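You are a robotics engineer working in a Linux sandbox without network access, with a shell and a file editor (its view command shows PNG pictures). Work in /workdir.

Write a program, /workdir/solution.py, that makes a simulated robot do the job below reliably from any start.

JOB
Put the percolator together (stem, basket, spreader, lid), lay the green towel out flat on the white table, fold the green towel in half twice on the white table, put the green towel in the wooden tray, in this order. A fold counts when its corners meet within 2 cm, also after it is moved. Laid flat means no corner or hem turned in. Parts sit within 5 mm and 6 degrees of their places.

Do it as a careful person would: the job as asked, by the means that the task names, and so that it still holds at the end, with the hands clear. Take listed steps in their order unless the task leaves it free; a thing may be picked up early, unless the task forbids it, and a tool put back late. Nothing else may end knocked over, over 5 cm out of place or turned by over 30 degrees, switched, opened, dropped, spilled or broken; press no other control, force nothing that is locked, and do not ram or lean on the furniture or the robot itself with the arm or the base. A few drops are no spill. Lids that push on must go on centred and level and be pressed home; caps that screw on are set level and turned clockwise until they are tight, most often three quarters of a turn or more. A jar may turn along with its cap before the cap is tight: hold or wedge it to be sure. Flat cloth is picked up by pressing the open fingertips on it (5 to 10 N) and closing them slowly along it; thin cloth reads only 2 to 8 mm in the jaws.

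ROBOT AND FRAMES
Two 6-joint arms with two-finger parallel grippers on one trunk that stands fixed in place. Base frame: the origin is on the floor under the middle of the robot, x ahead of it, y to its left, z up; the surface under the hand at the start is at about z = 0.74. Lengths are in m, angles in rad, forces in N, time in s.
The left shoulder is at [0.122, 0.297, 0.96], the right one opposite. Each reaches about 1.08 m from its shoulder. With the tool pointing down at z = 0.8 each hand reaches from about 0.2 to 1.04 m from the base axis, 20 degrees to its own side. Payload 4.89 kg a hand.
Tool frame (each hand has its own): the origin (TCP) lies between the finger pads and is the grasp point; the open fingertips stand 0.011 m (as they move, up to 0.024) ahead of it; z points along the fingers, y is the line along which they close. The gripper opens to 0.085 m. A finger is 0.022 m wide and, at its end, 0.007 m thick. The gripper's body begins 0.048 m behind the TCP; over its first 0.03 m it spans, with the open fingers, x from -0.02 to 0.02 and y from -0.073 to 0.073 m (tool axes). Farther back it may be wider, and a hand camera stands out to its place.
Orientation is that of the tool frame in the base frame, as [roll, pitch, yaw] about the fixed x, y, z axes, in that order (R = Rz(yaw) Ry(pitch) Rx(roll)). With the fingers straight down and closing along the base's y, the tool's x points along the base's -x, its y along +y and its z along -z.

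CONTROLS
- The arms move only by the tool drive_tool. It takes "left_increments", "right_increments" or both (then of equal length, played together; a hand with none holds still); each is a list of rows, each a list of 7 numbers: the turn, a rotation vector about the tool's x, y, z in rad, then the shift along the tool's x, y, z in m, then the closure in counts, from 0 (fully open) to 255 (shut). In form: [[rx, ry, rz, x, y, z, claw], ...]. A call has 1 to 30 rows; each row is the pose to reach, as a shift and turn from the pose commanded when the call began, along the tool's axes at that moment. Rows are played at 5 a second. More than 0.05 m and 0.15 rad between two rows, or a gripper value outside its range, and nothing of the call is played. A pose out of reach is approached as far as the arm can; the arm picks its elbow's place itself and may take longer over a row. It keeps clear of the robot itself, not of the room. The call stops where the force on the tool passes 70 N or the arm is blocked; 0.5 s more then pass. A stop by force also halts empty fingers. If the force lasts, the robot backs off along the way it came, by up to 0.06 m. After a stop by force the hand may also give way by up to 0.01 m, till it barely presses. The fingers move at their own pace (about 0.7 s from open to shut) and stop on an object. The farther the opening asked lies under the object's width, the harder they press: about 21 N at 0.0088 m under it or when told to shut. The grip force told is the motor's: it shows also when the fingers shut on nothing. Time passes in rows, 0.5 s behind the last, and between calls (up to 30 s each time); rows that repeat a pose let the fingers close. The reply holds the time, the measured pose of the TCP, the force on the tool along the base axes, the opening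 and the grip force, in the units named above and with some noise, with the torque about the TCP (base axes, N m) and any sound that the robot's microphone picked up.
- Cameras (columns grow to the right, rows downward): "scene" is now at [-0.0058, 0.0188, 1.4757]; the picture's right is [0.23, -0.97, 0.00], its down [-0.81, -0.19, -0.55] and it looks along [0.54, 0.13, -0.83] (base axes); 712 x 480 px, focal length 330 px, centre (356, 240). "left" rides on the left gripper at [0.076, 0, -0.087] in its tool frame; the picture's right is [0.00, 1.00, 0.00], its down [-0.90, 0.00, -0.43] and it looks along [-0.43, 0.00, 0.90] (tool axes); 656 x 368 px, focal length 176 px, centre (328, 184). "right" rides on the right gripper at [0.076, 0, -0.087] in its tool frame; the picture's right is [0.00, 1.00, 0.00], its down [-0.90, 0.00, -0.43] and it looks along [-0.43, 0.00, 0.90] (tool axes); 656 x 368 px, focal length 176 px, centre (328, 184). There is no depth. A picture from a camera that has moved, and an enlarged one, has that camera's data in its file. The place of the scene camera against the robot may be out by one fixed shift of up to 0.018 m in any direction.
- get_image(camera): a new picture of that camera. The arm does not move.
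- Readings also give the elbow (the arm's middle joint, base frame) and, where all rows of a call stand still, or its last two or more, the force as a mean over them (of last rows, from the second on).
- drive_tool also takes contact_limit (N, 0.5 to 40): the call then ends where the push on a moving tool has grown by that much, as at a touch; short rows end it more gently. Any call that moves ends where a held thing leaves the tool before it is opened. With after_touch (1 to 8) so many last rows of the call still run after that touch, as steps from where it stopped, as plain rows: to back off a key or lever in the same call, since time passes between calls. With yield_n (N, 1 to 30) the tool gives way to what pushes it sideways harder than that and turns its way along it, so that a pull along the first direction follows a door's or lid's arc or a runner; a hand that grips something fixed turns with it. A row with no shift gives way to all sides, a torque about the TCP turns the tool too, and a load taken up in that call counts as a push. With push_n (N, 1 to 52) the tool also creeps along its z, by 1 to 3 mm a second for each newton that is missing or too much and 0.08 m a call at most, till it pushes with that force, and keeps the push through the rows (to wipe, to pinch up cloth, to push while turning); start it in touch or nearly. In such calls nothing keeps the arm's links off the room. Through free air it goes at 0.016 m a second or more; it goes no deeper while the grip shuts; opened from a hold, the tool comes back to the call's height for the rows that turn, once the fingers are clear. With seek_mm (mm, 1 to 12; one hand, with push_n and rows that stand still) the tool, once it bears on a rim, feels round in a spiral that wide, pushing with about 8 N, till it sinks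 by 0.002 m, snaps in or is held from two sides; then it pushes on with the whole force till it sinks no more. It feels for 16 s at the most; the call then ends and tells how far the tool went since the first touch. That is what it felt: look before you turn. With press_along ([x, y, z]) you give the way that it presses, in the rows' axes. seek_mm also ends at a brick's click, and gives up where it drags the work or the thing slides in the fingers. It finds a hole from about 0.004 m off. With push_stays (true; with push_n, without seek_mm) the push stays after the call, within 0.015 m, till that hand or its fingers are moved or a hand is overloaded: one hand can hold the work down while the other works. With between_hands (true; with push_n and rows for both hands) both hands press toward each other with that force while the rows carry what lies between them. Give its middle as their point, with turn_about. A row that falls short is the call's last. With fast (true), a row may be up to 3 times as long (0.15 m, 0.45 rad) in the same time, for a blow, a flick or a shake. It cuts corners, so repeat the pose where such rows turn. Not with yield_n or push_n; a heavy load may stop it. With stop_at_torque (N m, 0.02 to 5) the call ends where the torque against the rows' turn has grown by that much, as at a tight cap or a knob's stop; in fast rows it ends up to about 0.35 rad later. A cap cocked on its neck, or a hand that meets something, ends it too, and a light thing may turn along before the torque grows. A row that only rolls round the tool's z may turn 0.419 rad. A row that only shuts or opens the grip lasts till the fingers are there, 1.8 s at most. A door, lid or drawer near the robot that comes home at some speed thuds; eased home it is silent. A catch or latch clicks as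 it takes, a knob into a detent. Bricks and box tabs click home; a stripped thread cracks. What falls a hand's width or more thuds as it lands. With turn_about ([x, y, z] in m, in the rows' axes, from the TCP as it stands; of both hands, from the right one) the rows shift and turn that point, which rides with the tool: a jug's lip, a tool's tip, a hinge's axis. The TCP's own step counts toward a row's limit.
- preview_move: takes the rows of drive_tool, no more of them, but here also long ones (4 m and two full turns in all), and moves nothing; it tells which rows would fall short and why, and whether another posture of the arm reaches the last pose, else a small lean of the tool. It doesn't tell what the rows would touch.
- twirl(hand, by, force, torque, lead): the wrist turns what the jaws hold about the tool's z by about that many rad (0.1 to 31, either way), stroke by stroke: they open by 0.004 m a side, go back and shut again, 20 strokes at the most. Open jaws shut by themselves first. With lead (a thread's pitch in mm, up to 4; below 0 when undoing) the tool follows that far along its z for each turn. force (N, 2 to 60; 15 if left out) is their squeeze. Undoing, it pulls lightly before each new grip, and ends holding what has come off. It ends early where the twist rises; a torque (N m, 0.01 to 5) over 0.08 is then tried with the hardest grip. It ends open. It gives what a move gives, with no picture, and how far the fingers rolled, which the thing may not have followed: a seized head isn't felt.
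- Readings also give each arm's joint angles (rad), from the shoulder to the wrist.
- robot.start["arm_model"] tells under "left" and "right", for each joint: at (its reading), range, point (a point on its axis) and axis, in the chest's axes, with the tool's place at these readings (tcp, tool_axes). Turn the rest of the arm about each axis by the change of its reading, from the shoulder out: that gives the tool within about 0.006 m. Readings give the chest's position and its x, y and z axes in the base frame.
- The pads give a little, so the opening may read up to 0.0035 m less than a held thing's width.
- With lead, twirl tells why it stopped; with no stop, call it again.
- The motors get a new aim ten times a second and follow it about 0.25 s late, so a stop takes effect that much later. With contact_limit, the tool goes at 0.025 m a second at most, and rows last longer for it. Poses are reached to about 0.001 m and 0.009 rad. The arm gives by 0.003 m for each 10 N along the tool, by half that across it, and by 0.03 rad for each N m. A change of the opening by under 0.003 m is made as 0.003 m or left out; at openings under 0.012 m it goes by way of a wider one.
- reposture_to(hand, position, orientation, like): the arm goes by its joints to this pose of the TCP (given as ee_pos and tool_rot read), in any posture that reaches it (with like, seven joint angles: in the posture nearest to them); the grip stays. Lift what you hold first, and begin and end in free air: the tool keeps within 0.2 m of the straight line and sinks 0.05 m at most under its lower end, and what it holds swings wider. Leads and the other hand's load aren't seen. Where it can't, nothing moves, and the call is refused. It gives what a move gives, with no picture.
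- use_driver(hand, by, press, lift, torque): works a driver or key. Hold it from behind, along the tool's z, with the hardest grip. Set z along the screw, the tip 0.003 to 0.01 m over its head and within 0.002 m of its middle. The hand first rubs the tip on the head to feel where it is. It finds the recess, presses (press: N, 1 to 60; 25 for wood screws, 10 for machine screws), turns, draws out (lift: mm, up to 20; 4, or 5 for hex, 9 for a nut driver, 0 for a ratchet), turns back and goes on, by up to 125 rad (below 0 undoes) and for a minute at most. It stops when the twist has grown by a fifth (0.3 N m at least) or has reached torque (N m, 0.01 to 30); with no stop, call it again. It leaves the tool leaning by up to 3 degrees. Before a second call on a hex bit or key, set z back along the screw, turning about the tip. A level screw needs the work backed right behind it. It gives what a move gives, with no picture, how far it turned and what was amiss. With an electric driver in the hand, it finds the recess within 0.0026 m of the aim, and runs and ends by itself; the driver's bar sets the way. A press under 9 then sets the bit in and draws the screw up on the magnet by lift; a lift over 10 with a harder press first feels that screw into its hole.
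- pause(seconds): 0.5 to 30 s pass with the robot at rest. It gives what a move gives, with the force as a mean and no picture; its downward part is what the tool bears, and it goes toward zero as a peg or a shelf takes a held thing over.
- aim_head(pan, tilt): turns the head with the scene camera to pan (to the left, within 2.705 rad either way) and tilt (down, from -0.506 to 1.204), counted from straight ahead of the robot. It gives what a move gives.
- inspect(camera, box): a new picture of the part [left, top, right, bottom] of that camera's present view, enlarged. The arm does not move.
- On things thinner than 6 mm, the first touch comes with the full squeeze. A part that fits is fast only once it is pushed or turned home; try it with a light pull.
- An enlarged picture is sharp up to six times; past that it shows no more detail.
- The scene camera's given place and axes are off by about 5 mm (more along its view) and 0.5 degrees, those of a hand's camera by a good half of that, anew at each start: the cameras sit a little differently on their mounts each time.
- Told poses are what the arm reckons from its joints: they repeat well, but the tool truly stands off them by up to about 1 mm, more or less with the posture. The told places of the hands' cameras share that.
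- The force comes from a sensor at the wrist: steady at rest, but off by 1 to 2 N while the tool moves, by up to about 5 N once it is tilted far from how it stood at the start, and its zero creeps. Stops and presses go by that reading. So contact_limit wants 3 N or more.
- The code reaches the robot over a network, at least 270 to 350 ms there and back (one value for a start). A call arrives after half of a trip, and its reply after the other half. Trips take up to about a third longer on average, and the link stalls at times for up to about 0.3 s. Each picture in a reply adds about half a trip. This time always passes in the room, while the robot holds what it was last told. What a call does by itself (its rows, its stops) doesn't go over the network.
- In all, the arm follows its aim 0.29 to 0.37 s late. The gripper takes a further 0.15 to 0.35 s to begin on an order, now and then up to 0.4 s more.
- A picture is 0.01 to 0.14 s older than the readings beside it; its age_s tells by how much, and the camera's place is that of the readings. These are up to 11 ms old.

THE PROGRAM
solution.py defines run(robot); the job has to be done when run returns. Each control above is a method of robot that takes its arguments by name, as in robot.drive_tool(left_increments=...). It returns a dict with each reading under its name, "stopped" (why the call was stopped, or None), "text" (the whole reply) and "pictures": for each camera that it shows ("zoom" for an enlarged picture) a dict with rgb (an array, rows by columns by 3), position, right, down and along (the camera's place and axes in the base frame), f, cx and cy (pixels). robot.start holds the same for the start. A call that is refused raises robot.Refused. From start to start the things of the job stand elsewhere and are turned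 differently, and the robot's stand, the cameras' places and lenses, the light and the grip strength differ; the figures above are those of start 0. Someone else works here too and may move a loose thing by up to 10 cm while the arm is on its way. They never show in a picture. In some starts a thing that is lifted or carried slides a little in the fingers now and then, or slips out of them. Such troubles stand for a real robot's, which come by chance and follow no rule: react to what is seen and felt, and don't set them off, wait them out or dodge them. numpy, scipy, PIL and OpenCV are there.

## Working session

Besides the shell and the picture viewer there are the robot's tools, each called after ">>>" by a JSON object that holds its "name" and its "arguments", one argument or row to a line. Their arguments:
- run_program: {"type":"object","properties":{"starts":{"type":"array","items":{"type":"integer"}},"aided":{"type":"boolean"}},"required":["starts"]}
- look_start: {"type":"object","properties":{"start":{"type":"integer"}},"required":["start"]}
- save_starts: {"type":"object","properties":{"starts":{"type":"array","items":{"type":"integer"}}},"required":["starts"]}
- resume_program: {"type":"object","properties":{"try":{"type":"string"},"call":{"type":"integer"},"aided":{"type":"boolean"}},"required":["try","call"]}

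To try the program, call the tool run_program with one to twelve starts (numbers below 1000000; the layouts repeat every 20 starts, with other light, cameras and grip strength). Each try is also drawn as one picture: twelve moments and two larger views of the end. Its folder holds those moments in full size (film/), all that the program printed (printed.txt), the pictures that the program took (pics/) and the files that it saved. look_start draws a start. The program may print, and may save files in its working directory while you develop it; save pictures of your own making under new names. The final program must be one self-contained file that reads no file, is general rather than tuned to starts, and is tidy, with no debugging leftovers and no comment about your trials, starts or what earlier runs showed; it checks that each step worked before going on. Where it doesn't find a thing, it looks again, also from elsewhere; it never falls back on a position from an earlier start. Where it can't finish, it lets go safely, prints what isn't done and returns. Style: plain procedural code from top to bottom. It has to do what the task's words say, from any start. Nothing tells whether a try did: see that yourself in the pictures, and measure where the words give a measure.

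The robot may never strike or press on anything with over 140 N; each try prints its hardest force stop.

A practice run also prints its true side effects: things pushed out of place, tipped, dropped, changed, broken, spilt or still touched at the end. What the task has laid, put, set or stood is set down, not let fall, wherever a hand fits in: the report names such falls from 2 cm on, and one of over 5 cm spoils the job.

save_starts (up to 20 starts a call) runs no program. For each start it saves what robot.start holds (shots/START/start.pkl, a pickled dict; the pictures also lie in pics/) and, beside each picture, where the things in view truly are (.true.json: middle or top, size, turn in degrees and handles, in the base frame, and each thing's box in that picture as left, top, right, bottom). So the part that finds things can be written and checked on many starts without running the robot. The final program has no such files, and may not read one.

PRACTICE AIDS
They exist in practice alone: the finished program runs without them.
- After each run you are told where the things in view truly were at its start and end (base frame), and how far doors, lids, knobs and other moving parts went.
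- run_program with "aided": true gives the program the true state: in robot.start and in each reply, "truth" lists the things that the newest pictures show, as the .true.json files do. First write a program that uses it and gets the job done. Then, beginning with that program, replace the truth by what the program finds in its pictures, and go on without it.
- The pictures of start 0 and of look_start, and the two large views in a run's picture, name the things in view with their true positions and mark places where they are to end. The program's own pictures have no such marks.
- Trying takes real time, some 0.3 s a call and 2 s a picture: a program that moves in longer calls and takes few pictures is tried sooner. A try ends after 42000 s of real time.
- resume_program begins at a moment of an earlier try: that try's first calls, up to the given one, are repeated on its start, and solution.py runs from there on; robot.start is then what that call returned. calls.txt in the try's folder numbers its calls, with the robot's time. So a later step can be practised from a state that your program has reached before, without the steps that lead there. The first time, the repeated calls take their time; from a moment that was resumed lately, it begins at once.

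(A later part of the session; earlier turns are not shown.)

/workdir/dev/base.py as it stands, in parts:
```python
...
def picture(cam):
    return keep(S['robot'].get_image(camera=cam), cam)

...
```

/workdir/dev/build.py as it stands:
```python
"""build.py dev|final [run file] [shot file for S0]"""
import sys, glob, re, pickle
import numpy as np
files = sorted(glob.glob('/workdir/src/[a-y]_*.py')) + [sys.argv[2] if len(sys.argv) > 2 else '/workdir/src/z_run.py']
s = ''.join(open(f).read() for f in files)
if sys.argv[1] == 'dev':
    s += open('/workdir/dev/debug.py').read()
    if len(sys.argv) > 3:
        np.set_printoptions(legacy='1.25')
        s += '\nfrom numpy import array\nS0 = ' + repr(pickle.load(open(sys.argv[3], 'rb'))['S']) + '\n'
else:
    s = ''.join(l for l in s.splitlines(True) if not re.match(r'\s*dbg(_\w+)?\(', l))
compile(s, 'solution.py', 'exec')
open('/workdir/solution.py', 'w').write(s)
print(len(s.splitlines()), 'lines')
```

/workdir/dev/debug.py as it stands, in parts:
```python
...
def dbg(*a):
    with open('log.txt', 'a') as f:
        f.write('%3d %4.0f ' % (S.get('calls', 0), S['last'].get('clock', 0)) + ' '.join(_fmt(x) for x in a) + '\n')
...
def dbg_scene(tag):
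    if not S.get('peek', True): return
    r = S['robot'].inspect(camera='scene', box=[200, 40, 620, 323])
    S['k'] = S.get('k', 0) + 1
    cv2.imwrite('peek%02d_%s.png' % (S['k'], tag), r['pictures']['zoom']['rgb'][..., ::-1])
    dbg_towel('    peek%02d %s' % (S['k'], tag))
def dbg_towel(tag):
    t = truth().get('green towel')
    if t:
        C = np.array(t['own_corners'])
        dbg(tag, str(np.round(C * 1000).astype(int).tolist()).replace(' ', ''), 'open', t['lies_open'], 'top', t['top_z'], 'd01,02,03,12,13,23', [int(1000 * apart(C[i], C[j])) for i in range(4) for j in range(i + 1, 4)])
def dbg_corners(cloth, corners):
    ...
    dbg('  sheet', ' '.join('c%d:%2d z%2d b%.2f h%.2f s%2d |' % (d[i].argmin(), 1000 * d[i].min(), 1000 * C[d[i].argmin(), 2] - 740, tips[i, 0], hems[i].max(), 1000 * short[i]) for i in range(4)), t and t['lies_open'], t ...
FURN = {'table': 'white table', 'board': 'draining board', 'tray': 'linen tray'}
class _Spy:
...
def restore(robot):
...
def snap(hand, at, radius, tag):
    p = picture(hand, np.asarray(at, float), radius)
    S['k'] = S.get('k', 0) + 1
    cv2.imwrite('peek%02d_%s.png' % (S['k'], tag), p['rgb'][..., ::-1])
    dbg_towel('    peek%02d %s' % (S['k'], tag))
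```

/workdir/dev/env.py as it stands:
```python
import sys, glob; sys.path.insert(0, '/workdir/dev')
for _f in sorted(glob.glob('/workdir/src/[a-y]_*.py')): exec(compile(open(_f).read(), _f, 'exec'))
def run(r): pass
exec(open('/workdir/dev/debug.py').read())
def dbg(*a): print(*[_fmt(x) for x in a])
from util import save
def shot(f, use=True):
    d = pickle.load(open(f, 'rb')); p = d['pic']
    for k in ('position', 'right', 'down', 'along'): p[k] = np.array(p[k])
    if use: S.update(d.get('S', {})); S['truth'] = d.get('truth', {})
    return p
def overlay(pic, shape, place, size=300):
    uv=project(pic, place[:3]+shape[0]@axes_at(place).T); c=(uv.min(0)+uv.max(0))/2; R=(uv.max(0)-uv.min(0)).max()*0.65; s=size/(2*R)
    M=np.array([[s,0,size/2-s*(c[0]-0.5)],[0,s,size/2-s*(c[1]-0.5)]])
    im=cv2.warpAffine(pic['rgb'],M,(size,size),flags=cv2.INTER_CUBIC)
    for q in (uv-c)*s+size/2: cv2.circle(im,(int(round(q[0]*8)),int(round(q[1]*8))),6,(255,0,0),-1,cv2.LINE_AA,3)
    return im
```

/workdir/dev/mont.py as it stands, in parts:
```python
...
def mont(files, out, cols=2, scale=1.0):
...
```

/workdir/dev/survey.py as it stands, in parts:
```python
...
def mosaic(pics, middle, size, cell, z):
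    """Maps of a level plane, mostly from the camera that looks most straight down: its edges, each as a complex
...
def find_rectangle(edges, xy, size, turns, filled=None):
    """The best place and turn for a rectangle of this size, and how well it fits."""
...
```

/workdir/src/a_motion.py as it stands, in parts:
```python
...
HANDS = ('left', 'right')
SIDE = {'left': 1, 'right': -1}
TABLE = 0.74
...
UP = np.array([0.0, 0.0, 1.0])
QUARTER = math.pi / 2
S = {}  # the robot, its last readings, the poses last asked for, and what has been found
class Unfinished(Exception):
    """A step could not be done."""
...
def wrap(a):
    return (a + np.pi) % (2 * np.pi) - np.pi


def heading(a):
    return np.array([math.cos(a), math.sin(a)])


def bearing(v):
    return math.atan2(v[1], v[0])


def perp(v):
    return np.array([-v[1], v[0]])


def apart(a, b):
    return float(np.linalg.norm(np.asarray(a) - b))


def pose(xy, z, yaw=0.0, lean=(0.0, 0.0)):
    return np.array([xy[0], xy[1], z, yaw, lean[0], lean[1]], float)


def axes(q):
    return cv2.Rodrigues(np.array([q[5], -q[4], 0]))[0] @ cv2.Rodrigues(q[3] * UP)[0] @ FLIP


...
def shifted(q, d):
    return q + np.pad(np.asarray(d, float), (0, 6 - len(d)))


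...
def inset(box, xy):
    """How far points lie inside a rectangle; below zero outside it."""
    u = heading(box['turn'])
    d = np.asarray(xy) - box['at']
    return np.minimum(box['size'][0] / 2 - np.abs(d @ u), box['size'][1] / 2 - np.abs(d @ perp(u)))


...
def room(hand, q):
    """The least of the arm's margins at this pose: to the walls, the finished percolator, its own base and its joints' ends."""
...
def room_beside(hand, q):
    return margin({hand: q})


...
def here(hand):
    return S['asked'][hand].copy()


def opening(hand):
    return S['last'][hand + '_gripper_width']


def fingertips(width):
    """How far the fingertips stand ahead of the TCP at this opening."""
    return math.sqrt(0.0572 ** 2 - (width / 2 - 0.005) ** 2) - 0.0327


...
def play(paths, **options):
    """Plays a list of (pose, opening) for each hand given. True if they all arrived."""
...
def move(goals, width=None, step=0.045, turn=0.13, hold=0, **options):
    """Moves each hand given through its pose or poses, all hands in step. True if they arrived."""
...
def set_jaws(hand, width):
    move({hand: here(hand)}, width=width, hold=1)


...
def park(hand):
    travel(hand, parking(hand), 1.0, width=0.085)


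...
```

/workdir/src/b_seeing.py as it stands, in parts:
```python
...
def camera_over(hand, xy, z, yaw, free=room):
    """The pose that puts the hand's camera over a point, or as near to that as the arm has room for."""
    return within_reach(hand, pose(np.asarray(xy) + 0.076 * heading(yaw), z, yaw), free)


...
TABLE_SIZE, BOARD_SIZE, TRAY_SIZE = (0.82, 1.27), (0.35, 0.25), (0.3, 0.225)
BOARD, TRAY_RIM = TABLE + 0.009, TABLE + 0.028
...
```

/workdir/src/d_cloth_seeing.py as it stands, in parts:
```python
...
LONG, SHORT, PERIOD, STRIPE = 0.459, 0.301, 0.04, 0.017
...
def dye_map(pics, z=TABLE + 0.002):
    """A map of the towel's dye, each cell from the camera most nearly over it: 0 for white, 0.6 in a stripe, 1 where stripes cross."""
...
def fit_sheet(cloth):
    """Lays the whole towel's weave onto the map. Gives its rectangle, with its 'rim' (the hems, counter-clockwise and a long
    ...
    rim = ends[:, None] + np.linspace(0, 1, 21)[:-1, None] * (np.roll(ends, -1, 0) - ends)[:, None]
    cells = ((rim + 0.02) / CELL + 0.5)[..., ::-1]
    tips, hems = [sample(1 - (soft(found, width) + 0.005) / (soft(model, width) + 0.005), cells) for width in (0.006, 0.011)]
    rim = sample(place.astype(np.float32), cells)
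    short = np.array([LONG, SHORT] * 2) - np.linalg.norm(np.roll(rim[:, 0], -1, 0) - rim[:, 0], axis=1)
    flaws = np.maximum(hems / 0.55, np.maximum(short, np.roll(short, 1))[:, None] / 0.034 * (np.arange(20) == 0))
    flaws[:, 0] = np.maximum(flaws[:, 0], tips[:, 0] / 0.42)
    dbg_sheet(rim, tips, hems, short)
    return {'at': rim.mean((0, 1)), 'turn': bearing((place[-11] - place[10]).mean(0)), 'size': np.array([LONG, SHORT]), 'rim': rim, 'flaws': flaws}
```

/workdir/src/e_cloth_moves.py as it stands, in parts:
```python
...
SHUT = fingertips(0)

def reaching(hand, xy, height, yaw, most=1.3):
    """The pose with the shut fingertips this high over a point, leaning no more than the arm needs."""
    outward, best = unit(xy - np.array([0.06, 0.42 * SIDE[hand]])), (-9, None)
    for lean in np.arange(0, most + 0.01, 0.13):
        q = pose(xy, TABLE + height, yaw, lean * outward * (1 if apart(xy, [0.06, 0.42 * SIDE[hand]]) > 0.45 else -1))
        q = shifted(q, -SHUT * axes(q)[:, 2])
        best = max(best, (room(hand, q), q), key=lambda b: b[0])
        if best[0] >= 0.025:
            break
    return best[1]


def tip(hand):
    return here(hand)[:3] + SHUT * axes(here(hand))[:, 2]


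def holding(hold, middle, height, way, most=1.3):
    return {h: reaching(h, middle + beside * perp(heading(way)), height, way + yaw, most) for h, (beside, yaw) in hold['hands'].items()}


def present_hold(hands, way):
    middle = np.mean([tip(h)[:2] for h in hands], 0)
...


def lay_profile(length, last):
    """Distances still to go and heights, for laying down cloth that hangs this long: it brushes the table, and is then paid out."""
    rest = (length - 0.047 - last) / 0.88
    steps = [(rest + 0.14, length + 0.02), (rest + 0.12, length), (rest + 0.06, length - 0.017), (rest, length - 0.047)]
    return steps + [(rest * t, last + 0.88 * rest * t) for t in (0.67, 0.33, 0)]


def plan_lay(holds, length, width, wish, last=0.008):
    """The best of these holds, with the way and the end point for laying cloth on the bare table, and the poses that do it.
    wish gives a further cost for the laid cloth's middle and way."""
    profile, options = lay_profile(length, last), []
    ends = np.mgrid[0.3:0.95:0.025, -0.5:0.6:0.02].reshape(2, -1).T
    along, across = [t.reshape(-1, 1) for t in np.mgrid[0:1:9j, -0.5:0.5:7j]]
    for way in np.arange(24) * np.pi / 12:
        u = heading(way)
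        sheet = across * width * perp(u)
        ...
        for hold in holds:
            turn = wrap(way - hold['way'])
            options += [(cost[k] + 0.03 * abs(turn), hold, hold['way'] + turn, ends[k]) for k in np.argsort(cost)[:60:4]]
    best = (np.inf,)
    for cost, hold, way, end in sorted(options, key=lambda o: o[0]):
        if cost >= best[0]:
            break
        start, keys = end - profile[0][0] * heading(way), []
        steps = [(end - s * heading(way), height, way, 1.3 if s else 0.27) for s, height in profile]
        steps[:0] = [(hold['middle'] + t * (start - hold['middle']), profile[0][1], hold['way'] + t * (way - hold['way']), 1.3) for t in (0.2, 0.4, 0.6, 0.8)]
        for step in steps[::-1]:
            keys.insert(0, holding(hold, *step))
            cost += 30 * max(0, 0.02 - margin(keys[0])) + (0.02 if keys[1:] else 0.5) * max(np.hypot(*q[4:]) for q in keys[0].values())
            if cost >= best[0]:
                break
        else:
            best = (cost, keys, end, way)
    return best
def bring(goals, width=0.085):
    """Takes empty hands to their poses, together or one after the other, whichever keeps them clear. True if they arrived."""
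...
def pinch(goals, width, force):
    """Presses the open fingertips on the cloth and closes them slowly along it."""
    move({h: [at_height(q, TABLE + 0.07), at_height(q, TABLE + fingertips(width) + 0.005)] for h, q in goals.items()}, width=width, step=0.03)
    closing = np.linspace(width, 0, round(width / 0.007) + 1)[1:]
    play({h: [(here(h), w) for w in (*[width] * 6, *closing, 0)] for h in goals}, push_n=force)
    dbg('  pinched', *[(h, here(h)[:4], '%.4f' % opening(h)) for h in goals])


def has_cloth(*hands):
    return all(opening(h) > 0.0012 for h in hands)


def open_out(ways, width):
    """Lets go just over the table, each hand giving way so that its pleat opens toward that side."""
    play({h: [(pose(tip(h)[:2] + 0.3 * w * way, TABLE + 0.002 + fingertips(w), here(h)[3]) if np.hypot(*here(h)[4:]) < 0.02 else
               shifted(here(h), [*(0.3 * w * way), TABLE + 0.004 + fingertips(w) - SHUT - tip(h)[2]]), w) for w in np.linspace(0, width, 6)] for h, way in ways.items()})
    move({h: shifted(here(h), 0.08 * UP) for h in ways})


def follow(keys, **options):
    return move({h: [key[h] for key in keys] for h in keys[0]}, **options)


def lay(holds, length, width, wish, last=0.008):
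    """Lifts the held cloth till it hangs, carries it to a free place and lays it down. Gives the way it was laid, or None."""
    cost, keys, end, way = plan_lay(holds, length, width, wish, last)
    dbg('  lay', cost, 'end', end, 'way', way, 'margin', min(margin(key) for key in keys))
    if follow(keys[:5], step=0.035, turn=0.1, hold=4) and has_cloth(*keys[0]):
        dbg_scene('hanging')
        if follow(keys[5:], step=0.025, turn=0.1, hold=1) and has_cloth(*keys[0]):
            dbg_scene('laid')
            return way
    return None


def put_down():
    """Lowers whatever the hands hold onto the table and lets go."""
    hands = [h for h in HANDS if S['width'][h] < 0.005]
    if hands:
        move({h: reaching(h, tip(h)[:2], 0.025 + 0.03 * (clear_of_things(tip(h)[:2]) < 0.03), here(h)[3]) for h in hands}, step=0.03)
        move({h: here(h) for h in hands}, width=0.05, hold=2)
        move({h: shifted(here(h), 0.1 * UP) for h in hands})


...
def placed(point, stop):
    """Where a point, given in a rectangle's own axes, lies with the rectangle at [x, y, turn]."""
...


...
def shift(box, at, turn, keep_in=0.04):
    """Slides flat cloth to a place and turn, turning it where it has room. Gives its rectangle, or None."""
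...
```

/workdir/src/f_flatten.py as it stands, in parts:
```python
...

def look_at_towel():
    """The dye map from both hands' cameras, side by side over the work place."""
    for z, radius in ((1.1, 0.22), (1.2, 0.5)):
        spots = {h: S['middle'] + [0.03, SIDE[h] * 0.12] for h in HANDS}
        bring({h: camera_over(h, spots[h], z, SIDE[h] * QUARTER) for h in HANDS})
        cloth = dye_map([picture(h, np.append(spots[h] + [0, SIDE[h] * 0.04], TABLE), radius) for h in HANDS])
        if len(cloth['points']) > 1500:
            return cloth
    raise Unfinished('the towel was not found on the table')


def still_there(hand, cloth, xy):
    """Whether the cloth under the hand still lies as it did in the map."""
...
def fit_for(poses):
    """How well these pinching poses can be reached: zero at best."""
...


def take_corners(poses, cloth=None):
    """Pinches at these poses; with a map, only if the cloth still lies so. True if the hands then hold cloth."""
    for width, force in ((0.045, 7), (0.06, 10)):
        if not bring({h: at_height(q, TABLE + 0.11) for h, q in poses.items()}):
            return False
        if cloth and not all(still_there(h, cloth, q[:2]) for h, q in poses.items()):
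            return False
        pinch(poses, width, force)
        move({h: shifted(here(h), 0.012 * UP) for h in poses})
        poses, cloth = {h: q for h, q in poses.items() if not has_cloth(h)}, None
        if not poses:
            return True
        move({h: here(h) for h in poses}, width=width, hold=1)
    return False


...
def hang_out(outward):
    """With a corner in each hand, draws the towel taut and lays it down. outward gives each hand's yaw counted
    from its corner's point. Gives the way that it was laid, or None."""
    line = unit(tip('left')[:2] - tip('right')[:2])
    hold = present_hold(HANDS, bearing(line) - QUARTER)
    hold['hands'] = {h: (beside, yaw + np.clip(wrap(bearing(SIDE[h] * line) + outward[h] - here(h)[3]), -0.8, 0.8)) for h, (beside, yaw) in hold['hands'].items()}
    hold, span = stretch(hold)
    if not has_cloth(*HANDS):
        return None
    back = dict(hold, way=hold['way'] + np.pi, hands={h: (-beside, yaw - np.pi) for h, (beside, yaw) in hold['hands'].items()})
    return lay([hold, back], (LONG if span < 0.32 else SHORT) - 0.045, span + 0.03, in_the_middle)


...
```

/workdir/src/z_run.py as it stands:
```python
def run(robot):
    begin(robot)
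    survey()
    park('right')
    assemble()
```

```bash
cd /workdir && echo "    S['assembled'] = True" >> src/c_percolator.py && cat > src/g_fold.py <<'E'


# ---------------------------------------------------------------- folding the towel and putting it away
# For a fold both hands pinch the middle line and lift it, so that the two halves hang evenly, and lay them down together.

FOLDS = ({'span': 0.225, 'pinches': ((0.045, 7), (0.06, 10)), 'thick': 0.0012, 'hang': 0.208, 'last': 0.008, 'size': (SHORT, LONG / 2)},
         {'span': 0.16, 'pinches': ((0.07, 8), (0.08, 10)), 'thick': 0.0032, 'hang': 0.124, 'last': 0.012, 'size': (LONG / 2, SHORT / 2)})


def find_pack(cloth):
    """The rectangle that folded cloth covers, longer side first, with the 'most' that it measures either way."""
    middle, sides, angle = cv2.minAreaRect(cloth['points'].astype(np.float32))
    turn = math.radians(angle) + QUARTER * (sides[0] < sides[1])
    local, corners = (cloth['points'] - middle) @ np.array([heading(turn), perp(heading(turn))]).T, []
    for signs in np.array([[-1, -1], [1, -1], [1, 1], [-1, 1]]):
        a, b = (local * signs).T
        corners.append(placed(signs * [a[b > b.max() - 0.06].max(), b[a > a.max() - 0.06].max()], np.array([*middle, turn])))
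    sides = np.roll(corners, -1, 0) - corners
    lengths = np.linalg.norm(sides, axis=1).reshape(2, 2)
    dbg_pack(corners, lengths, cloth['spread'])
    return {'at': np.mean(corners, 0), 'turn': bearing(sides[1] - sides[3]) - QUARTER, 'size': lengths.mean(0), 'most': lengths.max(0)}


def across_the_table(middles, way):
    return 0.5 * np.linalg.norm(middles - S['middle'], axis=1) + 0.5 * abs(math.cos(way)) + 0.1 * math.sin(way) + 0.1


def fold_hold(box, span):
    """The best hold on the line that halves this rectangle's longer side, its poses, and how well they can be reached."""
    options = []
    for way in wrap(box['turn'] + np.array([0, np.pi])):
        for yaws in ((-1, 1), (1, 1), (-1, -1)):
            hold = {'way': way, 'middle': box['at'], 'hands': {h: (SIDE[h] * span / 2, yaw * QUARTER) for h, yaw in zip(HANDS, yaws)}}
            poses = holding(hold, box['at'], 0.005, way, 0)
            options.append((fit_for(poses) - 0.1 * (yaws[0] == yaws[1]), way, poses))
    return max(options, key=lambda o: o[0])


def fold(cloth, box, how):
    """Folds the cloth in half. Gives the new map and rectangle, with the way that the fold's 'spine' faces, or None."""
    for _ in range(3):
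        worth, way, poses = fold_hold(box, how['span'])
        dbg('FOLD', worth, way, box['at'])
        if worth < -0.25:
            shift(box, S['middle'], box['turn'] - wrap(2 * box['turn']) / 2, 0.03)
        elif take_hold(poses, cloth, how['pinches'], how['thick']):
            break
        let_lie()
        cloth = look_at_towel()
        box = find_pack(cloth)
    else:
        return None
    hold = present_hold(HANDS, way)
    way = lay([hold, reverse(hold)], how['hang'], how['size'][0], across_the_table, how['last'])
    dbg('  jaws', '%.4f %.4f' % (opening('left'), opening('right')))
    if way is None:
        return None
    open_out({h: heading(way) for h in HANDS}, 0.03, how['last'] - 0.006)
    cloth = look_at_towel(how['last'] / 2)
    pack = dict(find_pack(cloth), spine=way)
    return (cloth, pack) if is_folded(cloth, pack, how['size']) else None


def is_folded(cloth, pack, size):
    """Whether the layers lie on each other: then they cover a rectangle of this size, and no more."""
    return np.all(pack['most'] < np.add(size, [0.012, 0.009])) and np.all(pack['size'] > np.subtract(size, 0.03)) and cloth['spread'] * LONG * SHORT > 0.8 * np.prod(pack['size'])


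def look_at_tray():
    """Finds the tray anew, and gives the dye map of what lies in and round it."""
    for z in (1.06, 1.2):
        park('left')
        bring({'right': camera_over('right', S['tray']['at'] - [0.03, 0], z, 0, room_beside)})
        pic = picture('right', np.append(S['tray']['at'], TABLE), z - 0.82)
        maps = mosaic([pic], S['tray']['at'], (0.7, 0.7), 0.003, TRAY_RIM)
        tray = find_rectangle(maps, TRAY_SIZE, S['tray']['turn'] + np.radians(np.arange(-30, 31, 2)), maps['tint'] < -0.1)
        dbg('  tray', tray['score'], tray['at'] - S['tray']['at'], tray['turn'] - S['tray']['turn'])
        if tray['score'] > 0.4:
            S['tray'] = tray
            return dye_map([pic], TABLE + 0.012)
    raise Unfinished('the tray was not found again')


def carry_to_tray(cloth, pack):
    """Takes the folded towel by its spine and draws it over the tray's long rim. True if it was laid down in there."""
    way = pack['turn'] + math.copysign(QUARTER, math.sin(pack['spine'] - pack['turn']))
    lead, inward = pack['size'][1] / 2 - 0.017, wrap(2 * S['tray']['turn']) / 2 - QUARTER
    way, entry = inward + wrap(way - inward), S['tray']['at'] - 0.245 * heading(inward)

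    def path(yaw):
        spots = [pack['at'] + t * (entry - pack['at']) for t in (0, 0.1, 0.2, 0.35, 0.5, 0.7, 1)]
        ways = np.interp(np.arange(7), [0, 5], [way, inward])
        keys = [reaching('right', spot + lead * heading(w), 0.011, w + yaw, 0) for spot, w in zip(spots, ways)]
        over = [(0.16, 0.066), (0.1, 0.071), (0.05, 0.061), (0.0, 0.041), (-0.058, 0.021)]
        return keys + [reaching('right', S['tray']['at'] - s * heading(inward), height, inward + yaw, 0) for s, height in over]
    keys = max((path(yaw) for yaw in (QUARTER, -QUARTER, 3 * QUARTER)), key=lambda keys: min(0.02, *(room('right', q) for q in keys)))
    dbg('CARRY', way, inward, min(room_beside('right', q) for q in keys))
    if not take_hold({'right': shifted(keys[0], [0, 0, 0, 0, *(-0.06 * heading(way))])}, cloth, ((0.06, 8), (0.07, 10)), 0.005):
        let_lie()
        return False
    arrived = move({'right': keys[:7]}, step=0.03, turn=0.1) and has_cloth('right')
    dbg_scene('turned')
    arrived = arrived and move({'right': keys[7:]}, step=0.025) and has_cloth('right')
    dbg_scene('in')
    set_jaws('right', 0.035)
    move({'right': shifted(here('right'), 0.1 * UP)}, step=0.02)
    return arrived


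def put_away(cloth, pack):
    """Puts the folded towel in the tray. True once it is seen to lie in there, still folded."""
    look_at_tray()
    for _ in range(3):
        if carry_to_tray(cloth, pack):
            cloth = look_at_tray()
            if len(cloth['points']) < 500:
                return False
            return inset(S['tray'], cloth['points']).min() > 0.005 and is_folded(cloth, find_pack(cloth), FOLDS[1]['size'])
        cloth = look_at_towel(FOLDS[1]['last'] / 2)
        pack = dict(pack, **find_pack(cloth))
        if not is_folded(cloth, pack, FOLDS[1]['size']):
            break
        park('left')
    return False
E
python3 - <<'E'
import re
def sub(f,*pairs):
    s=open(f).read()
    for a,b in zip(pairs[::2],pairs[1::2]):
        assert a in s,(f,a)
        s=s.replace(a,b)
    open(f,'w').write(s)
open('/workdir/dev/sub.py','w').write('''def sub(f,*pairs):
    s=open(f).read()
    for a,b in zip(pairs[::2],pairs[1::2]):
        assert a in s,(f,a)
        s=s.replace(a,b)
    open(f,'w').write(s)
def redef(f,name,text):
    import re
    s=open(f).read(); a=s.index('def %s('%name); m=re.search(r'\\n\\n\\n',s[a:]); b=a+m.end() if m else len(s)
    open(f,'w').write(s[:a]+((text.strip('\\n')+('\\n\\n\\n' if m else '\\n')) if text else '')+s[b:])
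''')
sub('src/f_flatten.py',
'def look_at_towel():','def look_at_towel(height=0.002):',
"TABLE), radius) for h in HANDS])","TABLE), radius) for h in HANDS], TABLE + height)",
'''def take_corners(poses, cloth=None):''','''def take_hold(poses, cloth=None, pinches=((0.045, 7), (0.06, 10)), thick=0.0012):''',
"for width, force in ((0.045, 7), (0.06, 10)):","for width, force in pinches:",
"if not has_cloth(h)}, None","if opening(h) < thick}, None",
"take_corners(","take_hold(",
"""    back = dict(hold, way=hold['way'] + np.pi, hands={h: (-beside, yaw - np.pi) for h, (beside, yaw) in hold['hands'].items()})
""","","[hold, back]","[hold, reverse(hold)]")
sub('src/e_cloth_moves.py',
'def lay_profile(','''def reverse(hold):
    return dict(hold, way=hold['way'] + np.pi, hands={h: (-beside, yaw - np.pi) for h, (beside, yaw) in hold['hands'].items()})


def lay_profile(''',
'def open_out(ways, width):','def open_out(ways, width, height=0.002):',
'TABLE + 0.002 + fingertips(w)','TABLE + height + fingertips(w)','TABLE + 0.004 + fingertips(w)','TABLE + height + 0.002 + fingertips(w)',
'def put_down():','''def let_lie():
    """Lets go of cloth that has been pinched but not lifted."""
    hands = [h for h in HANDS if tip(h)[2] < TABLE + 0.03]
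    if hands:
        open_out({h: np.zeros(2) for h in hands}, 0.06, 0.004)


def put_down():''')
sub('src/d_cloth_seeing.py',"'at': rim.mean((0, 1)), 'turn': bearing((place[-11] - place[10]).mean(0))","'at': rim[::2, 10].mean(0), 'turn': bearing(rim[2, 10] - rim[0, 10]) - QUARTER")
sub('dev/debug.py',"FURN = {","""def dbg_pack(corners, lengths, spread):
    dbg('  pack #%d' % S['n'], np.round(lengths.T.ravel() * 1000), 'fill', spread * LONG * SHORT / np.prod(lengths.mean(0)))
    dbg_towel('    truth')
FURN = {""")
E
cat > dev/r2.py <<'E'


def run(robot):
    restore(robot)
    cloth = look_at_towel()
    state = cloth, fit_sheet(cloth)
    for how in FOLDS:
        state = state and fold(*state, how)
    dbg('RESULT', state and put_away(*state))
E
python3 dev/build.py dev dev/r2.py runs/047_start31/shot027.pkl; tail -3 runs/050_start31/calls.txt | cut -c1-200; head -3 runs/050_start31/calls.txt | cut -c1-200
```

```text
1569 lines
137 308.0 s drive_tool
138 308.4 s inspect
139 309.0 s inspect
1 2.3 s drive_tool
2 2.7 s get_image
3 3.3 s get_image
```

>>> {"name": "resume_program", "arguments": {
  "try": "runs/050_start31",
  "call": 139,
  "aided": true
}}

```text
start 31: the program ran to its end; ended at 451 s after 57 calls; force stops 0; side effects: none; picture: runs/051_start31/film.png
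truly, at the start (base frame, m): pump stem middle [0.588, 0.564, 0.811], turned 146.0 degrees; coffee basket middle [0.442, 0.565, 0.769], turned -5.0 degrees; spreader disc middle [0.322, 0.584, 0.755], turned 170.0 degrees; percolator lid middle [0.329, 0.338, 0.767], turned 93.0 degrees; green towel middle [0.491, 0.155, 0.757], its own corners [[0.467, 0.282, 0.741], [0.403, 0.184, 0.741], [0.571, 0.094, 0.741], [0.537, 0.273, 0.741]], 31% lying open; white table top [0.625, 0.045, 0.74], turned -90.0 degrees; linen tray top [0.472, -0.373, 0.745], turned -104.0 degrees; percolator pot middle [0.495, 0.385, 0.814], turned -90.0 degrees; draining board middle [0.425, 0.445, 0.744], turned -90.0 degrees
truly, at the end (base frame, m): pump stem middle [0.588, 0.564, 0.811], turned 146.0 degrees; coffee basket middle [0.442, 0.565, 0.769], turned -5.0 degrees; spreader disc middle [0.322, 0.584, 0.755], turned 170.0 degrees; percolator lid middle [0.329, 0.338, 0.767], turned 93.0 degrees; green towel middle [0.466, -0.388, 0.75], its own corners [[0.372, -0.299, 0.753], [0.378, -0.298, 0.75], [0.402, -0.269, 0.746], [0.379, -0.299, 0.748]], 28% lying open; white table top [0.625, 0.045, 0.74], turned -90.0 degrees; linen tray top [0.472, -0.373, 0.745], turned -104.0 degrees; percolator pot middle [0.495, 0.385, 0.814], turned -90.0 degrees; draining board middle [0.425, 0.445, 0.744], turned -90.0 degrees; wooden tray middle [0.472, -0.373, 0.754], turned -104.0 degrees
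```

```bash
cd /workdir && sed 's/ d01,02,03,12,13,23//' runs/051_start31/log.txt | cut -c1-190; ls runs/051_start31 | grep -c shot; cat dev/mont.py
```

```text
  6  313   sheet c1: 2 z 3 b0.03 h0.05 s 5 | c0: 2 z 3 b0.02 h0.12 s15 | c3: 4 z 1 b0.22 h0.11 s 7 | c2: 4 z 1 b0.00 h0.03 s15 | 0.980 0.750
  6  313 FOLD -0.083 0.060 [0.5285 0.0422]
  8  321   still there 0.989 0.988
  9  321   still there 0.991 0.996
 11  329   pinched (left [ 0.5228  0.155   0.766  -1.5105] 0.0023) (right [ 0.5345 -0.0708  0.7653  1.6311] 0.0023)
 12  330   lay 0.055 end [ 0.55 -0.06] way 4.712 margin 0.037
 14  337     peek01 hanging [[699,279,762],[689,224,757],[404,250,755],[425,245,762]] open 0.090 top 0.985 (56 296 276 286 264 22)
 16  343     peek02 laid [[698,148,744],[695,148,741],[397,145,741],[406,148,741]] open 0.490 top 0.763 (4 301 292 298 288 9)
 16  343   jaws 0.0021 0.0023
 23  358   pack #6 [296. 292. 224. 226.] fill 0.977
 23  358     truth [[698,150,744],[695,149,741],[398,148,741],[406,150,741]] open 0.510 top 0.753 (4 300 292 297 289 8)
 23  358 FOLD -0.083 0.000 [0.5505 0.041 ]
 25  366   still there 0.989 0.991
 26  366   still there 0.981 1.000
 28  379   pinched (left [ 0.5522  0.1206  0.7671 -1.5708] 0.0063) (right [ 0.551  -0.0387  0.766   1.5708] 0.0048)
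 29  381   lay 0.299 end [0.525 0.   ] way 4.189 margin 0.031
 31  386     peek03 hanging [[541,255,769],[539,241,766],[542,214,741],[544,240,773]] open 0.060 top 0.913 (14 49 15 36 8 41)
 33  391     peek04 laid [[484,155,756],[490,154,750],[494,139,741],[478,122,747]] open 0.220 top 0.781 (8 24 34 17 34 24)
 33  391   jaws 0.0032 0.0040
 40  406   pack #10 [231. 228. 154. 149.] fill 0.965
 40  406     truth [[486,157,758],[492,156,751],[494,139,741],[479,125,750]] open 0.260 top 0.766 (9 26 33 19 33 22)
 43  416   tray 0.949 [0. 0.] 0.000
 43  416 CARRY -2.081 -1.833 0.122
 45  420   still there 0.938 1.000
 47  433   pinched (right [ 0.5189 -0.0119  0.7665 -0.5098] 0.0071)
 50  437     peek05 turned [[438,-62,745],[442,-61,741],[466,-32,741],[441,-94,743]] open 0.250 top 0.778 (5 41 32 37 33 66)
 52  442     peek06 in [[373,-299,753],[378,-298,750],[402,-269,746],[379,-299,748]] open 0.250 top 0.789 (5 42 7 37 2 37)
 57  450   tray 0.693 [0. 0.] 0.000
 57  450   pack #13 [230. 223. 176. 149.] fill 0.906
 57  450     truth [[372,-299,753],[378,-298,750],[402,-269,746],[379,-299,748]] open 0.280 top 0.775 (6 43 8 37 2 37)
 57  450 RESULT False
 57  450 real time 613
13
import sys
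from PIL import Image, ImageDraw
import os
def mont(files, out, cols=2, scale=1.0):
    ims=[Image.open(f).convert('RGB') for f in files]
    ims=[i.resize((int(i.width*scale),int(i.height*scale)),Image.LANCZOS) for i in ims]
    w=max(i.width for i in ims); h=max(i.height for i in ims)
    rows=(len(ims)+cols-1)//cols
    M=Image.new('RGB',(w*cols,h*rows))
    for k,i in enumerate(ims):
        d=ImageDraw.Draw(i); d.text((3,3),'/'.join(files[k].split('/')[-3:]),fill=(255,255,0))
        M.paste(i,((k%cols)*w,(k//cols)*h))
    M.save(out)
if __name__=='__main__':
    mont(sys.argv[4:], sys.argv[1], int(sys.argv[2]), float(sys.argv[3]))
```

```bash
cd /workdir && d=runs/051_start31; python3 dev/mont.py tmp/a.png 3 0.55 $d/peek0[1-6]*; CELL=0.0012 python3 dev/plan.py tmp/b.png 051_31:5+6 051_31:9+10 051_31:13
```

```text
(no output)
```

View /workdir/tmp/a.png

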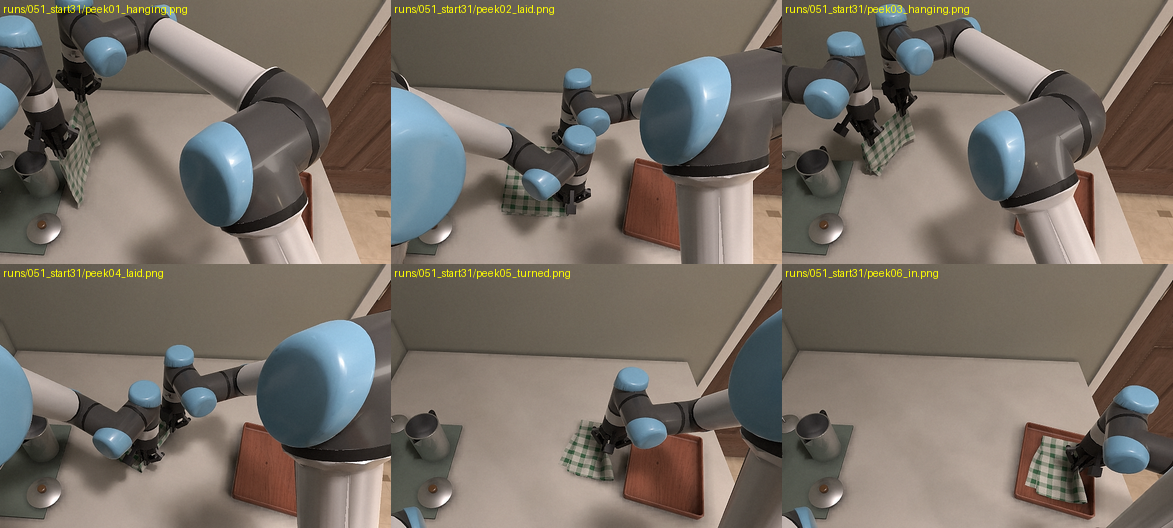

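View /workdir/tmp/b.png

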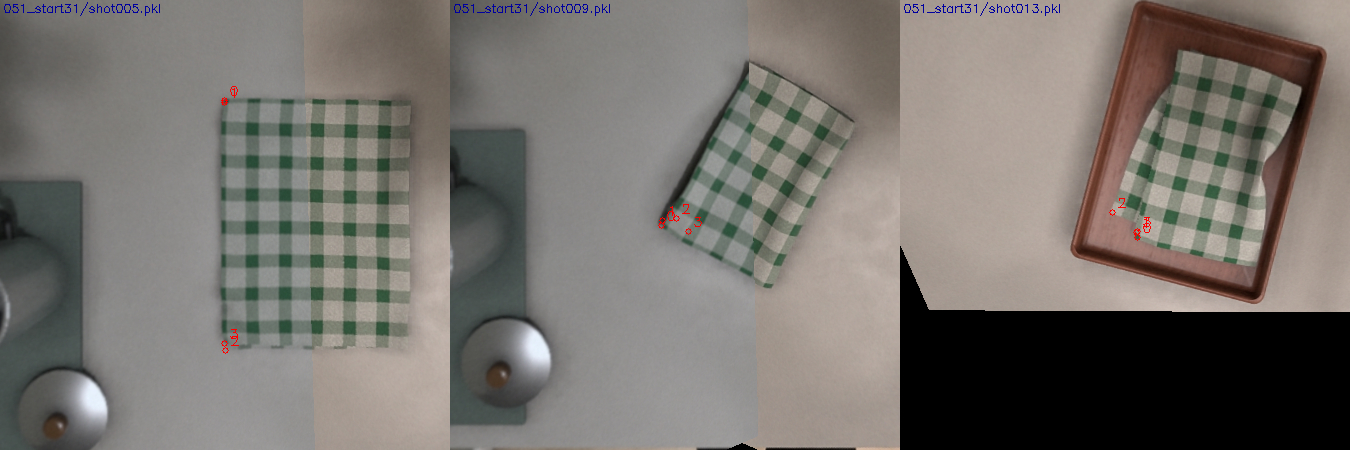

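```bash
cd /workdir && cat > dev/r2.py <<'E'


def run(robot):
    restore(robot)
    pinch({h: here(h) for h in HANDS}, 0.07, 8)
    for dz in (0, 0.02, 0.04, 0.04, 0.05):
        move({h: shifted(here(h), dz * UP) for h in HANDS}, step=0.02)
        dbg('jaws %.4f %.4f' % (opening('left'), opening('right')), S['last']['left_grip_force'], S['last']['right_grip_force'])
        snap('left', tip('left') + [0, 0.015, 0.0], 0.05, 'l')
    S['last'] = robot.pause(seconds=4)
    dbg('jaws %.4f %.4f' % (opening('left'), opening('right')))
    snap('left', tip('left') + [0, 0.015, 0.0], 0.05, 'l')
E
python3 dev/build.py dev dev/r2.py runs/047_start31/shot027.pkl
```

```text
1572 lines
```

>>> {"name": "resume_program", "arguments": {
  "try": "runs/051_start31",
  "call": 165,
  "aided": true
}}

```text
start 31: the program ran to its end; ended at 399 s after 17 calls; force stops 0; side effects: green towel is still touched; picture: runs/052_start31/film.png
truly, at the start (base frame, m): pump stem middle [0.588, 0.564, 0.811], turned 146.0 degrees; coffee basket middle [0.442, 0.565, 0.769], turned -5.0 degrees; spreader disc middle [0.322, 0.584, 0.755], turned 170.0 degrees; percolator lid middle [0.329, 0.338, 0.767], turned 93.0 degrees; green towel middle [0.491, 0.155, 0.757], its own corners [[0.467, 0.282, 0.741], [0.403, 0.184, 0.741], [0.571, 0.094, 0.741], [0.537, 0.273, 0.741]], 31% lying open; white table top [0.625, 0.045, 0.74], turned -90.0 degrees; linen tray top [0.472, -0.373, 0.745], turned -104.0 degrees; percolator pot middle [0.495, 0.385, 0.814], turned -90.0 degrees; draining board middle [0.425, 0.445, 0.744], turned -90.0 degrees
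truly, at the end (base frame, m): pump stem middle [0.588, 0.564, 0.811], turned 146.0 degrees; coffee basket middle [0.442, 0.565, 0.769], turned -5.0 degrees; spreader disc middle [0.322, 0.584, 0.755], turned 170.0 degrees; percolator lid middle [0.329, 0.338, 0.767], turned 93.0 degrees; green towel middle [0.55, 0.043, 0.837], its own corners [[0.567, 0.153, 0.774], [0.552, 0.148, 0.77], [0.542, 0.15, 0.762], [0.542, 0.146, 0.775]], 7% lying open; white table top [0.625, 0.045, 0.74], turned -90.0 degrees; linen tray top [0.472, -0.373, 0.745], turned -104.0 degrees; percolator pot middle [0.495, 0.385, 0.814], turned -90.0 degrees; wooden tray middle [0.472, -0.373, 0.754], turned -104.0 degrees; draining board middle [0.425, 0.445, 0.744], turned -90.0 degrees
```

```bash
cd /workdir && cat > dev/l.sh <<'E'
#!/bin/bash
# l.sh [cols scale]: log and peeks of the newest run
d=$(ls -d /workdir/runs/* | tail -1); echo $d
sed 's/ d01,02,03,12,13,23//; s/^ *//; s/  */ /g' $d/log.txt | grep -v "${DROP:-still there}" | cut -c1-170
ls $d/peek* >/dev/null 2>&1 && python3 /workdir/dev/mont.py /workdir/tmp/a.png ${1:-3} ${2:-0.55} $d/peek*
E
chmod +x dev/l.sh; dev/l.sh 3 0.6
```

```text
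/workdir/runs/052_start31
5 383 pinched (left [ 0.5509 0.1205 0.7669 -1.5656] 0.0076) (right [ 0.5517 -0.0387 0.766 1.5656] 0.0053)
6 384 jaws 0.0076 0.0053 3.900 2.900
7 384 peek01 l [[668,150,744],[669,147,741],[427,148,741],[437,150,741]] open 0.400 top 0.772 (4 241 231 242 232 10)
8 387 jaws 0.0040 0.0032 25.900 25.300
9 387 peek02 l [[664,152,744],[665,149,741],[422,146,741],[434,148,741]] open 0.400 top 0.786 (4 242 230 243 231 12)
10 389 jaws 0.0040 0.0032 25.800 25.500
11 389 peek03 l [[640,153,744],[641,151,741],[441,146,741],[452,148,741]] open 0.340 top 0.826 (3 199 188 200 189 11)
12 391 jaws 0.0040 0.0032 25.700 25.600
13 391 peek04 l [[599,154,743],[599,151,741],[480,148,741],[491,151,741]] open 0.220 top 0.866 (3 119 108 119 107 11)
14 393 jaws 0.0040 0.0032 25.800 25.600
15 393 peek05 l [[566,153,774],[554,148,770],[545,150,762],[545,146,776]] open 0.070 top 0.916 (13 24 22 12 11 14)
16 399 jaws 0.0040 0.0032
17 399 peek06 l [[567,153,774],[552,148,770],[542,150,762],[542,146,775]] open 0.070 top 0.916 (16 27 25 12 11 13)
17 399 real time 364
```

View /workdir/tmp/a.png

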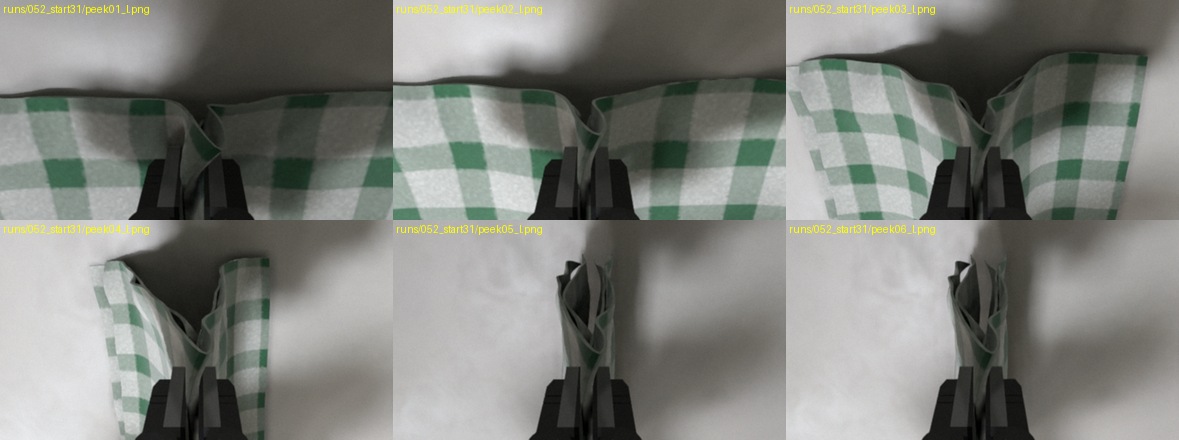

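```bash
cd /workdir && python3 - <<'E'
exec(open('dev/sub.py').read())
sub('src/e_cloth_moves.py',
'def reaching(','''def pointing(xy, height, yaw, lean):
    """The pose with the shut fingertips this high over a point."""
    q = pose(xy, TABLE + height, yaw, lean)
    return shifted(q, -SHUT * axes(q)[:, 2])


def reaching(''',
'''        q = pose(xy, TABLE + height, yaw, lean * outward * (1 if apart(xy, [0.06, 0.42 * SIDE[hand]]) > 0.45 else -1))
        q = shifted(q, -SHUT * axes(q)[:, 2])
''','''        q = pointing(xy, height, yaw, lean * outward * (1 if apart(xy, [0.06, 0.42 * SIDE[hand]]) > 0.45 else -1))
''',
'''def holding(hold, middle, height, way, most=1.3):
    return {h: reaching(h, middle + beside * perp(heading(way)), height, way + yaw, most) for h, (beside, yaw) in hold['hands'].items()}
''','''def holding(hold, middle, height, way, most=1.3, back=0.0):
    """The hands' poses in a hold. The fingers point back along the cloth by this angle, or else lean as the arms need."""
    places = {h: (middle + beside * perp(heading(way)), height, way + yaw) for h, (beside, yaw) in hold['hands'].items()}
    return {h: pointing(*place, -back * heading(way)) if back else reaching(h, *place, most) for h, place in places.items()}
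''',
'def plan_lay(holds, length, width, wish, last=0.008):','def plan_lay(holds, length, width, wish, last, back):',
'1.3 if s else 0.27) for s','1.3 if s else 0.27, back) for s',
"hold['way']), 1.3) for t in (0.2","hold['way']), 1.3, back * t) for t in (0.2",
'def lay(holds, length, width, wish, last=0.008):','def lay(holds, length, width, wish, last=0.008, back=0.0):',
'plan_lay(holds, length, width, wish, last)\n','plan_lay(holds, length, width, wish, last, back)\n',
'*closing, 0)] for h in goals}','*closing, 0, 0, 0)] for h in goals}',
'def follow(','''def jaws_over(q, width):
    """For a leaning hand, the pose with the jaws this wide that keeps the lower fingertip where it is with them shut."""
    _, y, z = axes(q).T
    return shifted(q, width / 2 * y * np.sign(y[2]) + (SHUT - fingertips(width)) * z)


def slip_off(hands, way):
    """Opens leaning hands, and draws their lower fingers out from under the cloth."""
    play({h: [(jaws_over(here(h), w), w) for w in (0, 0.015, 0.03, 0.03)] for h in hands})
    move({h: [shifted(here(h), [*(s * heading(way)), z]) for s, z in ((0.035, 0.012), (0.05, 0.08))] for h in hands}, step=0.015)


def follow(''')
sub('src/g_fold.py',
"'last': 0.008,","'last': 0.008, 'back': 0.0,","'thick': 0.0032, 'hang': 0.124, 'last': 0.012,","'thick': 0.0028, 'hang': 0.118, 'last': 0.016, 'back': 0.8,",
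"across_the_table, how['last'])","across_the_table, how['last'], how['back'])",
"""    open_out({h: heading(way) for h in HANDS}, 0.03, how['last'] - 0.006)
""","""    if how['back']:
        slip_off(HANDS, way)
    else:
        open_out({h: heading(way) for h in HANDS}, 0.03)
""")
redef('src/g_fold.py','carry_to_tray','''
def carry_to_tray(cloth, pack):
    """Takes the folded towel by its spine and draws it over the tray's long rim. True if it was laid down in there."""
    way = pack['turn'] + math.copysign(QUARTER, math.sin(pack['spine'] - pack['turn']))
    lead, inward = pack['size'][1] / 2 - 0.018, wrap(2 * S['tray']['turn']) / 2 - QUARTER
    way, entry = inward + wrap(way - inward), S['tray']['at'] - 0.28 * heading(inward)
    ways = np.interp(np.arange(7), [0, 5], [way, inward])
    steps = [(pack['at'] + t * (entry - pack['at']) + lead * heading(w), min(0.03, 0.006 + 0.15 * t), w) for t, w in zip((0, 0.1, 0.2, 0.35, 0.5, 0.7, 1), ways)]
    steps += [(S['tray']['at'] - s * heading(inward), height, inward) for s, height in ((0.16, 0.06), (0.1, 0.066), (0.05, 0.058), (0.0, 0.04), (-0.058, 0.032))]
    paths = [[pointing(xy, height, w + yaw, -0.8 * heading(w)) for xy, height, w in steps] for yaw in (QUARTER, -QUARTER, 3 * QUARTER)]
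    keys = max(paths, key=lambda path: min(0.02, *(room('right', q) for q in path)))
    dbg('CARRY', way, inward, min(room_beside('right', q) for q in keys))
    before = shifted(jaws_over(keys[0], 0.05), 0.035 * heading(way))
    if not bring({'right': shifted(before, 0.09 * UP)}) or not still_there('right', cloth, steps[0][0]):
        return False
    move({'right': shifted(before, 0.01 * UP)}, width=0.05, step=0.03)
    move({'right': shifted(before, -0.004 * UP)}, step=0.002, contact_limit=3)
    dbg('  touched', here('right')[2] - before[2], S['last']['right_force'])
    grip = shifted(keys[0], (here('right')[2] - before[2] + 0.001) * UP)
    move({'right': [jaws_over(shifted(grip, s * heading(way)), 0.05) for s in (0.035, 0)]}, step=0.008)
    dbg_snap('right', 'under')
    play({'right': [(jaws_over(grip, w), max(0, w - 0.012)) for w in (*np.linspace(0.05, 0, 6), 0, 0)]})
    dbg('  jaws %.4f' % opening('right'), S['last']['right_force'])
    dbg_snap('right', 'shut')
    arrived = has_cloth('right') and move({'right': keys[1:7]}, step=0.03, turn=0.1) and has_cloth('right')
    dbg_scene('turned')
    arrived = arrived and move({'right': keys[7:]}, step=0.025) and has_cloth('right')
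    dbg_snap('right', 'in')
    slip_off(['right'], bearing(-here('right')[4:]))
    return arrived
''')
sub('dev/debug.py',"FURN = {","""def dbg_snap(hand, tag):
    snap(hand, tip(hand), 0.09, tag)
FURN = {""")
E
cat > dev/r2.py <<'E'


def run(robot):
    restore(robot)
    cloth = look_at_towel()
    state = fold(cloth, find_pack(cloth), FOLDS[1])
    dbg('RESULT', state and put_away(*state))
E
python3 dev/build.py dev dev/r2.py runs/047_start31/shot027.pkl
```

```text
1596 lines
```

>>> {"name": "resume_program", "arguments": {
  "try": "runs/051_start31",
  "call": 165,
  "aided": true
}}

```text
start 31: the program ran to its end; ended at 430 s after 24 calls; force stops 0; side effects: none; picture: runs/053_start31/film.png
truly, at the start (base frame, m): pump stem middle [0.588, 0.564, 0.811], turned 146.0 degrees; coffee basket middle [0.442, 0.565, 0.769], turned -5.0 degrees; spreader disc middle [0.322, 0.584, 0.755], turned 170.0 degrees; percolator lid middle [0.329, 0.338, 0.767], turned 93.0 degrees; green towel middle [0.491, 0.155, 0.757], its own corners [[0.467, 0.282, 0.741], [0.403, 0.184, 0.741], [0.571, 0.094, 0.741], [0.537, 0.273, 0.741]], 31% lying open; white table top [0.625, 0.045, 0.74], turned -90.0 degrees; linen tray top [0.472, -0.373, 0.745], turned -104.0 degrees; percolator pot middle [0.495, 0.385, 0.814], turned -90.0 degrees; draining board middle [0.425, 0.445, 0.744], turned -90.0 degrees
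truly, at the end (base frame, m): pump stem middle [0.588, 0.564, 0.811], turned 146.0 degrees; coffee basket middle [0.442, 0.565, 0.769], turned -5.0 degrees; spreader disc middle [0.322, 0.584, 0.755], turned 170.0 degrees; percolator lid middle [0.329, 0.338, 0.767], turned 93.0 degrees; green towel middle [0.561, 0.049, 0.744], its own corners [[0.657, 0.131, 0.741], [0.653, 0.135, 0.743], [0.628, 0.17, 0.741], [0.648, 0.139, 0.741]], 29% lying open; white table top [0.625, 0.045, 0.74], turned -90.0 degrees; linen tray top [0.472, -0.373, 0.745], turned -104.0 degrees; percolator pot middle [0.495, 0.385, 0.814], turned -90.0 degrees; wooden tray middle [0.472, -0.373, 0.754], turned -104.0 degrees; draining board middle [0.425, 0.445, 0.744], turned -90.0 degrees
```

```bash
cd /workdir && dev/l.sh 3 0.6
```

```text
/workdir/runs/053_start31
7 377 pack #2 [296. 294. 224. 226.] fill 0.980
7 377 truth [[698,150,744],[695,149,741],[398,148,741],[406,150,741]] open 0.510 top 0.753 (4 300 292 297 289 8)
7 377 FOLD -0.083 -0.004 [0.55 0.041]
12 400 pinched (left [ 0.5516 0.1204 0.767 -1.5752] 0.0076) (right [ 0.551 -0.038 0.7661 1.5664] 0.0048)
13 402 lay 0.706 end [0.575 0. ] way -1.309 margin 0.021
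15 408 peek01 hanging [[632,212,760],[625,223,758],[606,241,741],[620,221,773]] open 0.090 top 0.898 (13 43 19 31 15 40)
17 413 peek02 laid [[657,131,741],[653,135,743],[628,170,741],[648,139,741]] open 0.280 top 0.776 (6 48 12 43 6 36)
17 413 jaws 0.0036 0.0032
19 418 stopped: short clock: 418.1 / left_ee_pos: [0.6655, -0.0309, 0.8494] / left_tool_rot: [-2.344, -0.002, 0.256] / left_force: [2.4, -0.5, 0.3] / left_wrist_torque: [
24 429 pack #6 [231. 229. 175. 153.] fill 0.949
24 429 truth [[657,131,741],[653,135,743],[628,170,741],[648,139,741]] open 0.290 top 0.766 (6 48 12 43 6 36)
24 429 RESULT None
24 429 real time 245
```

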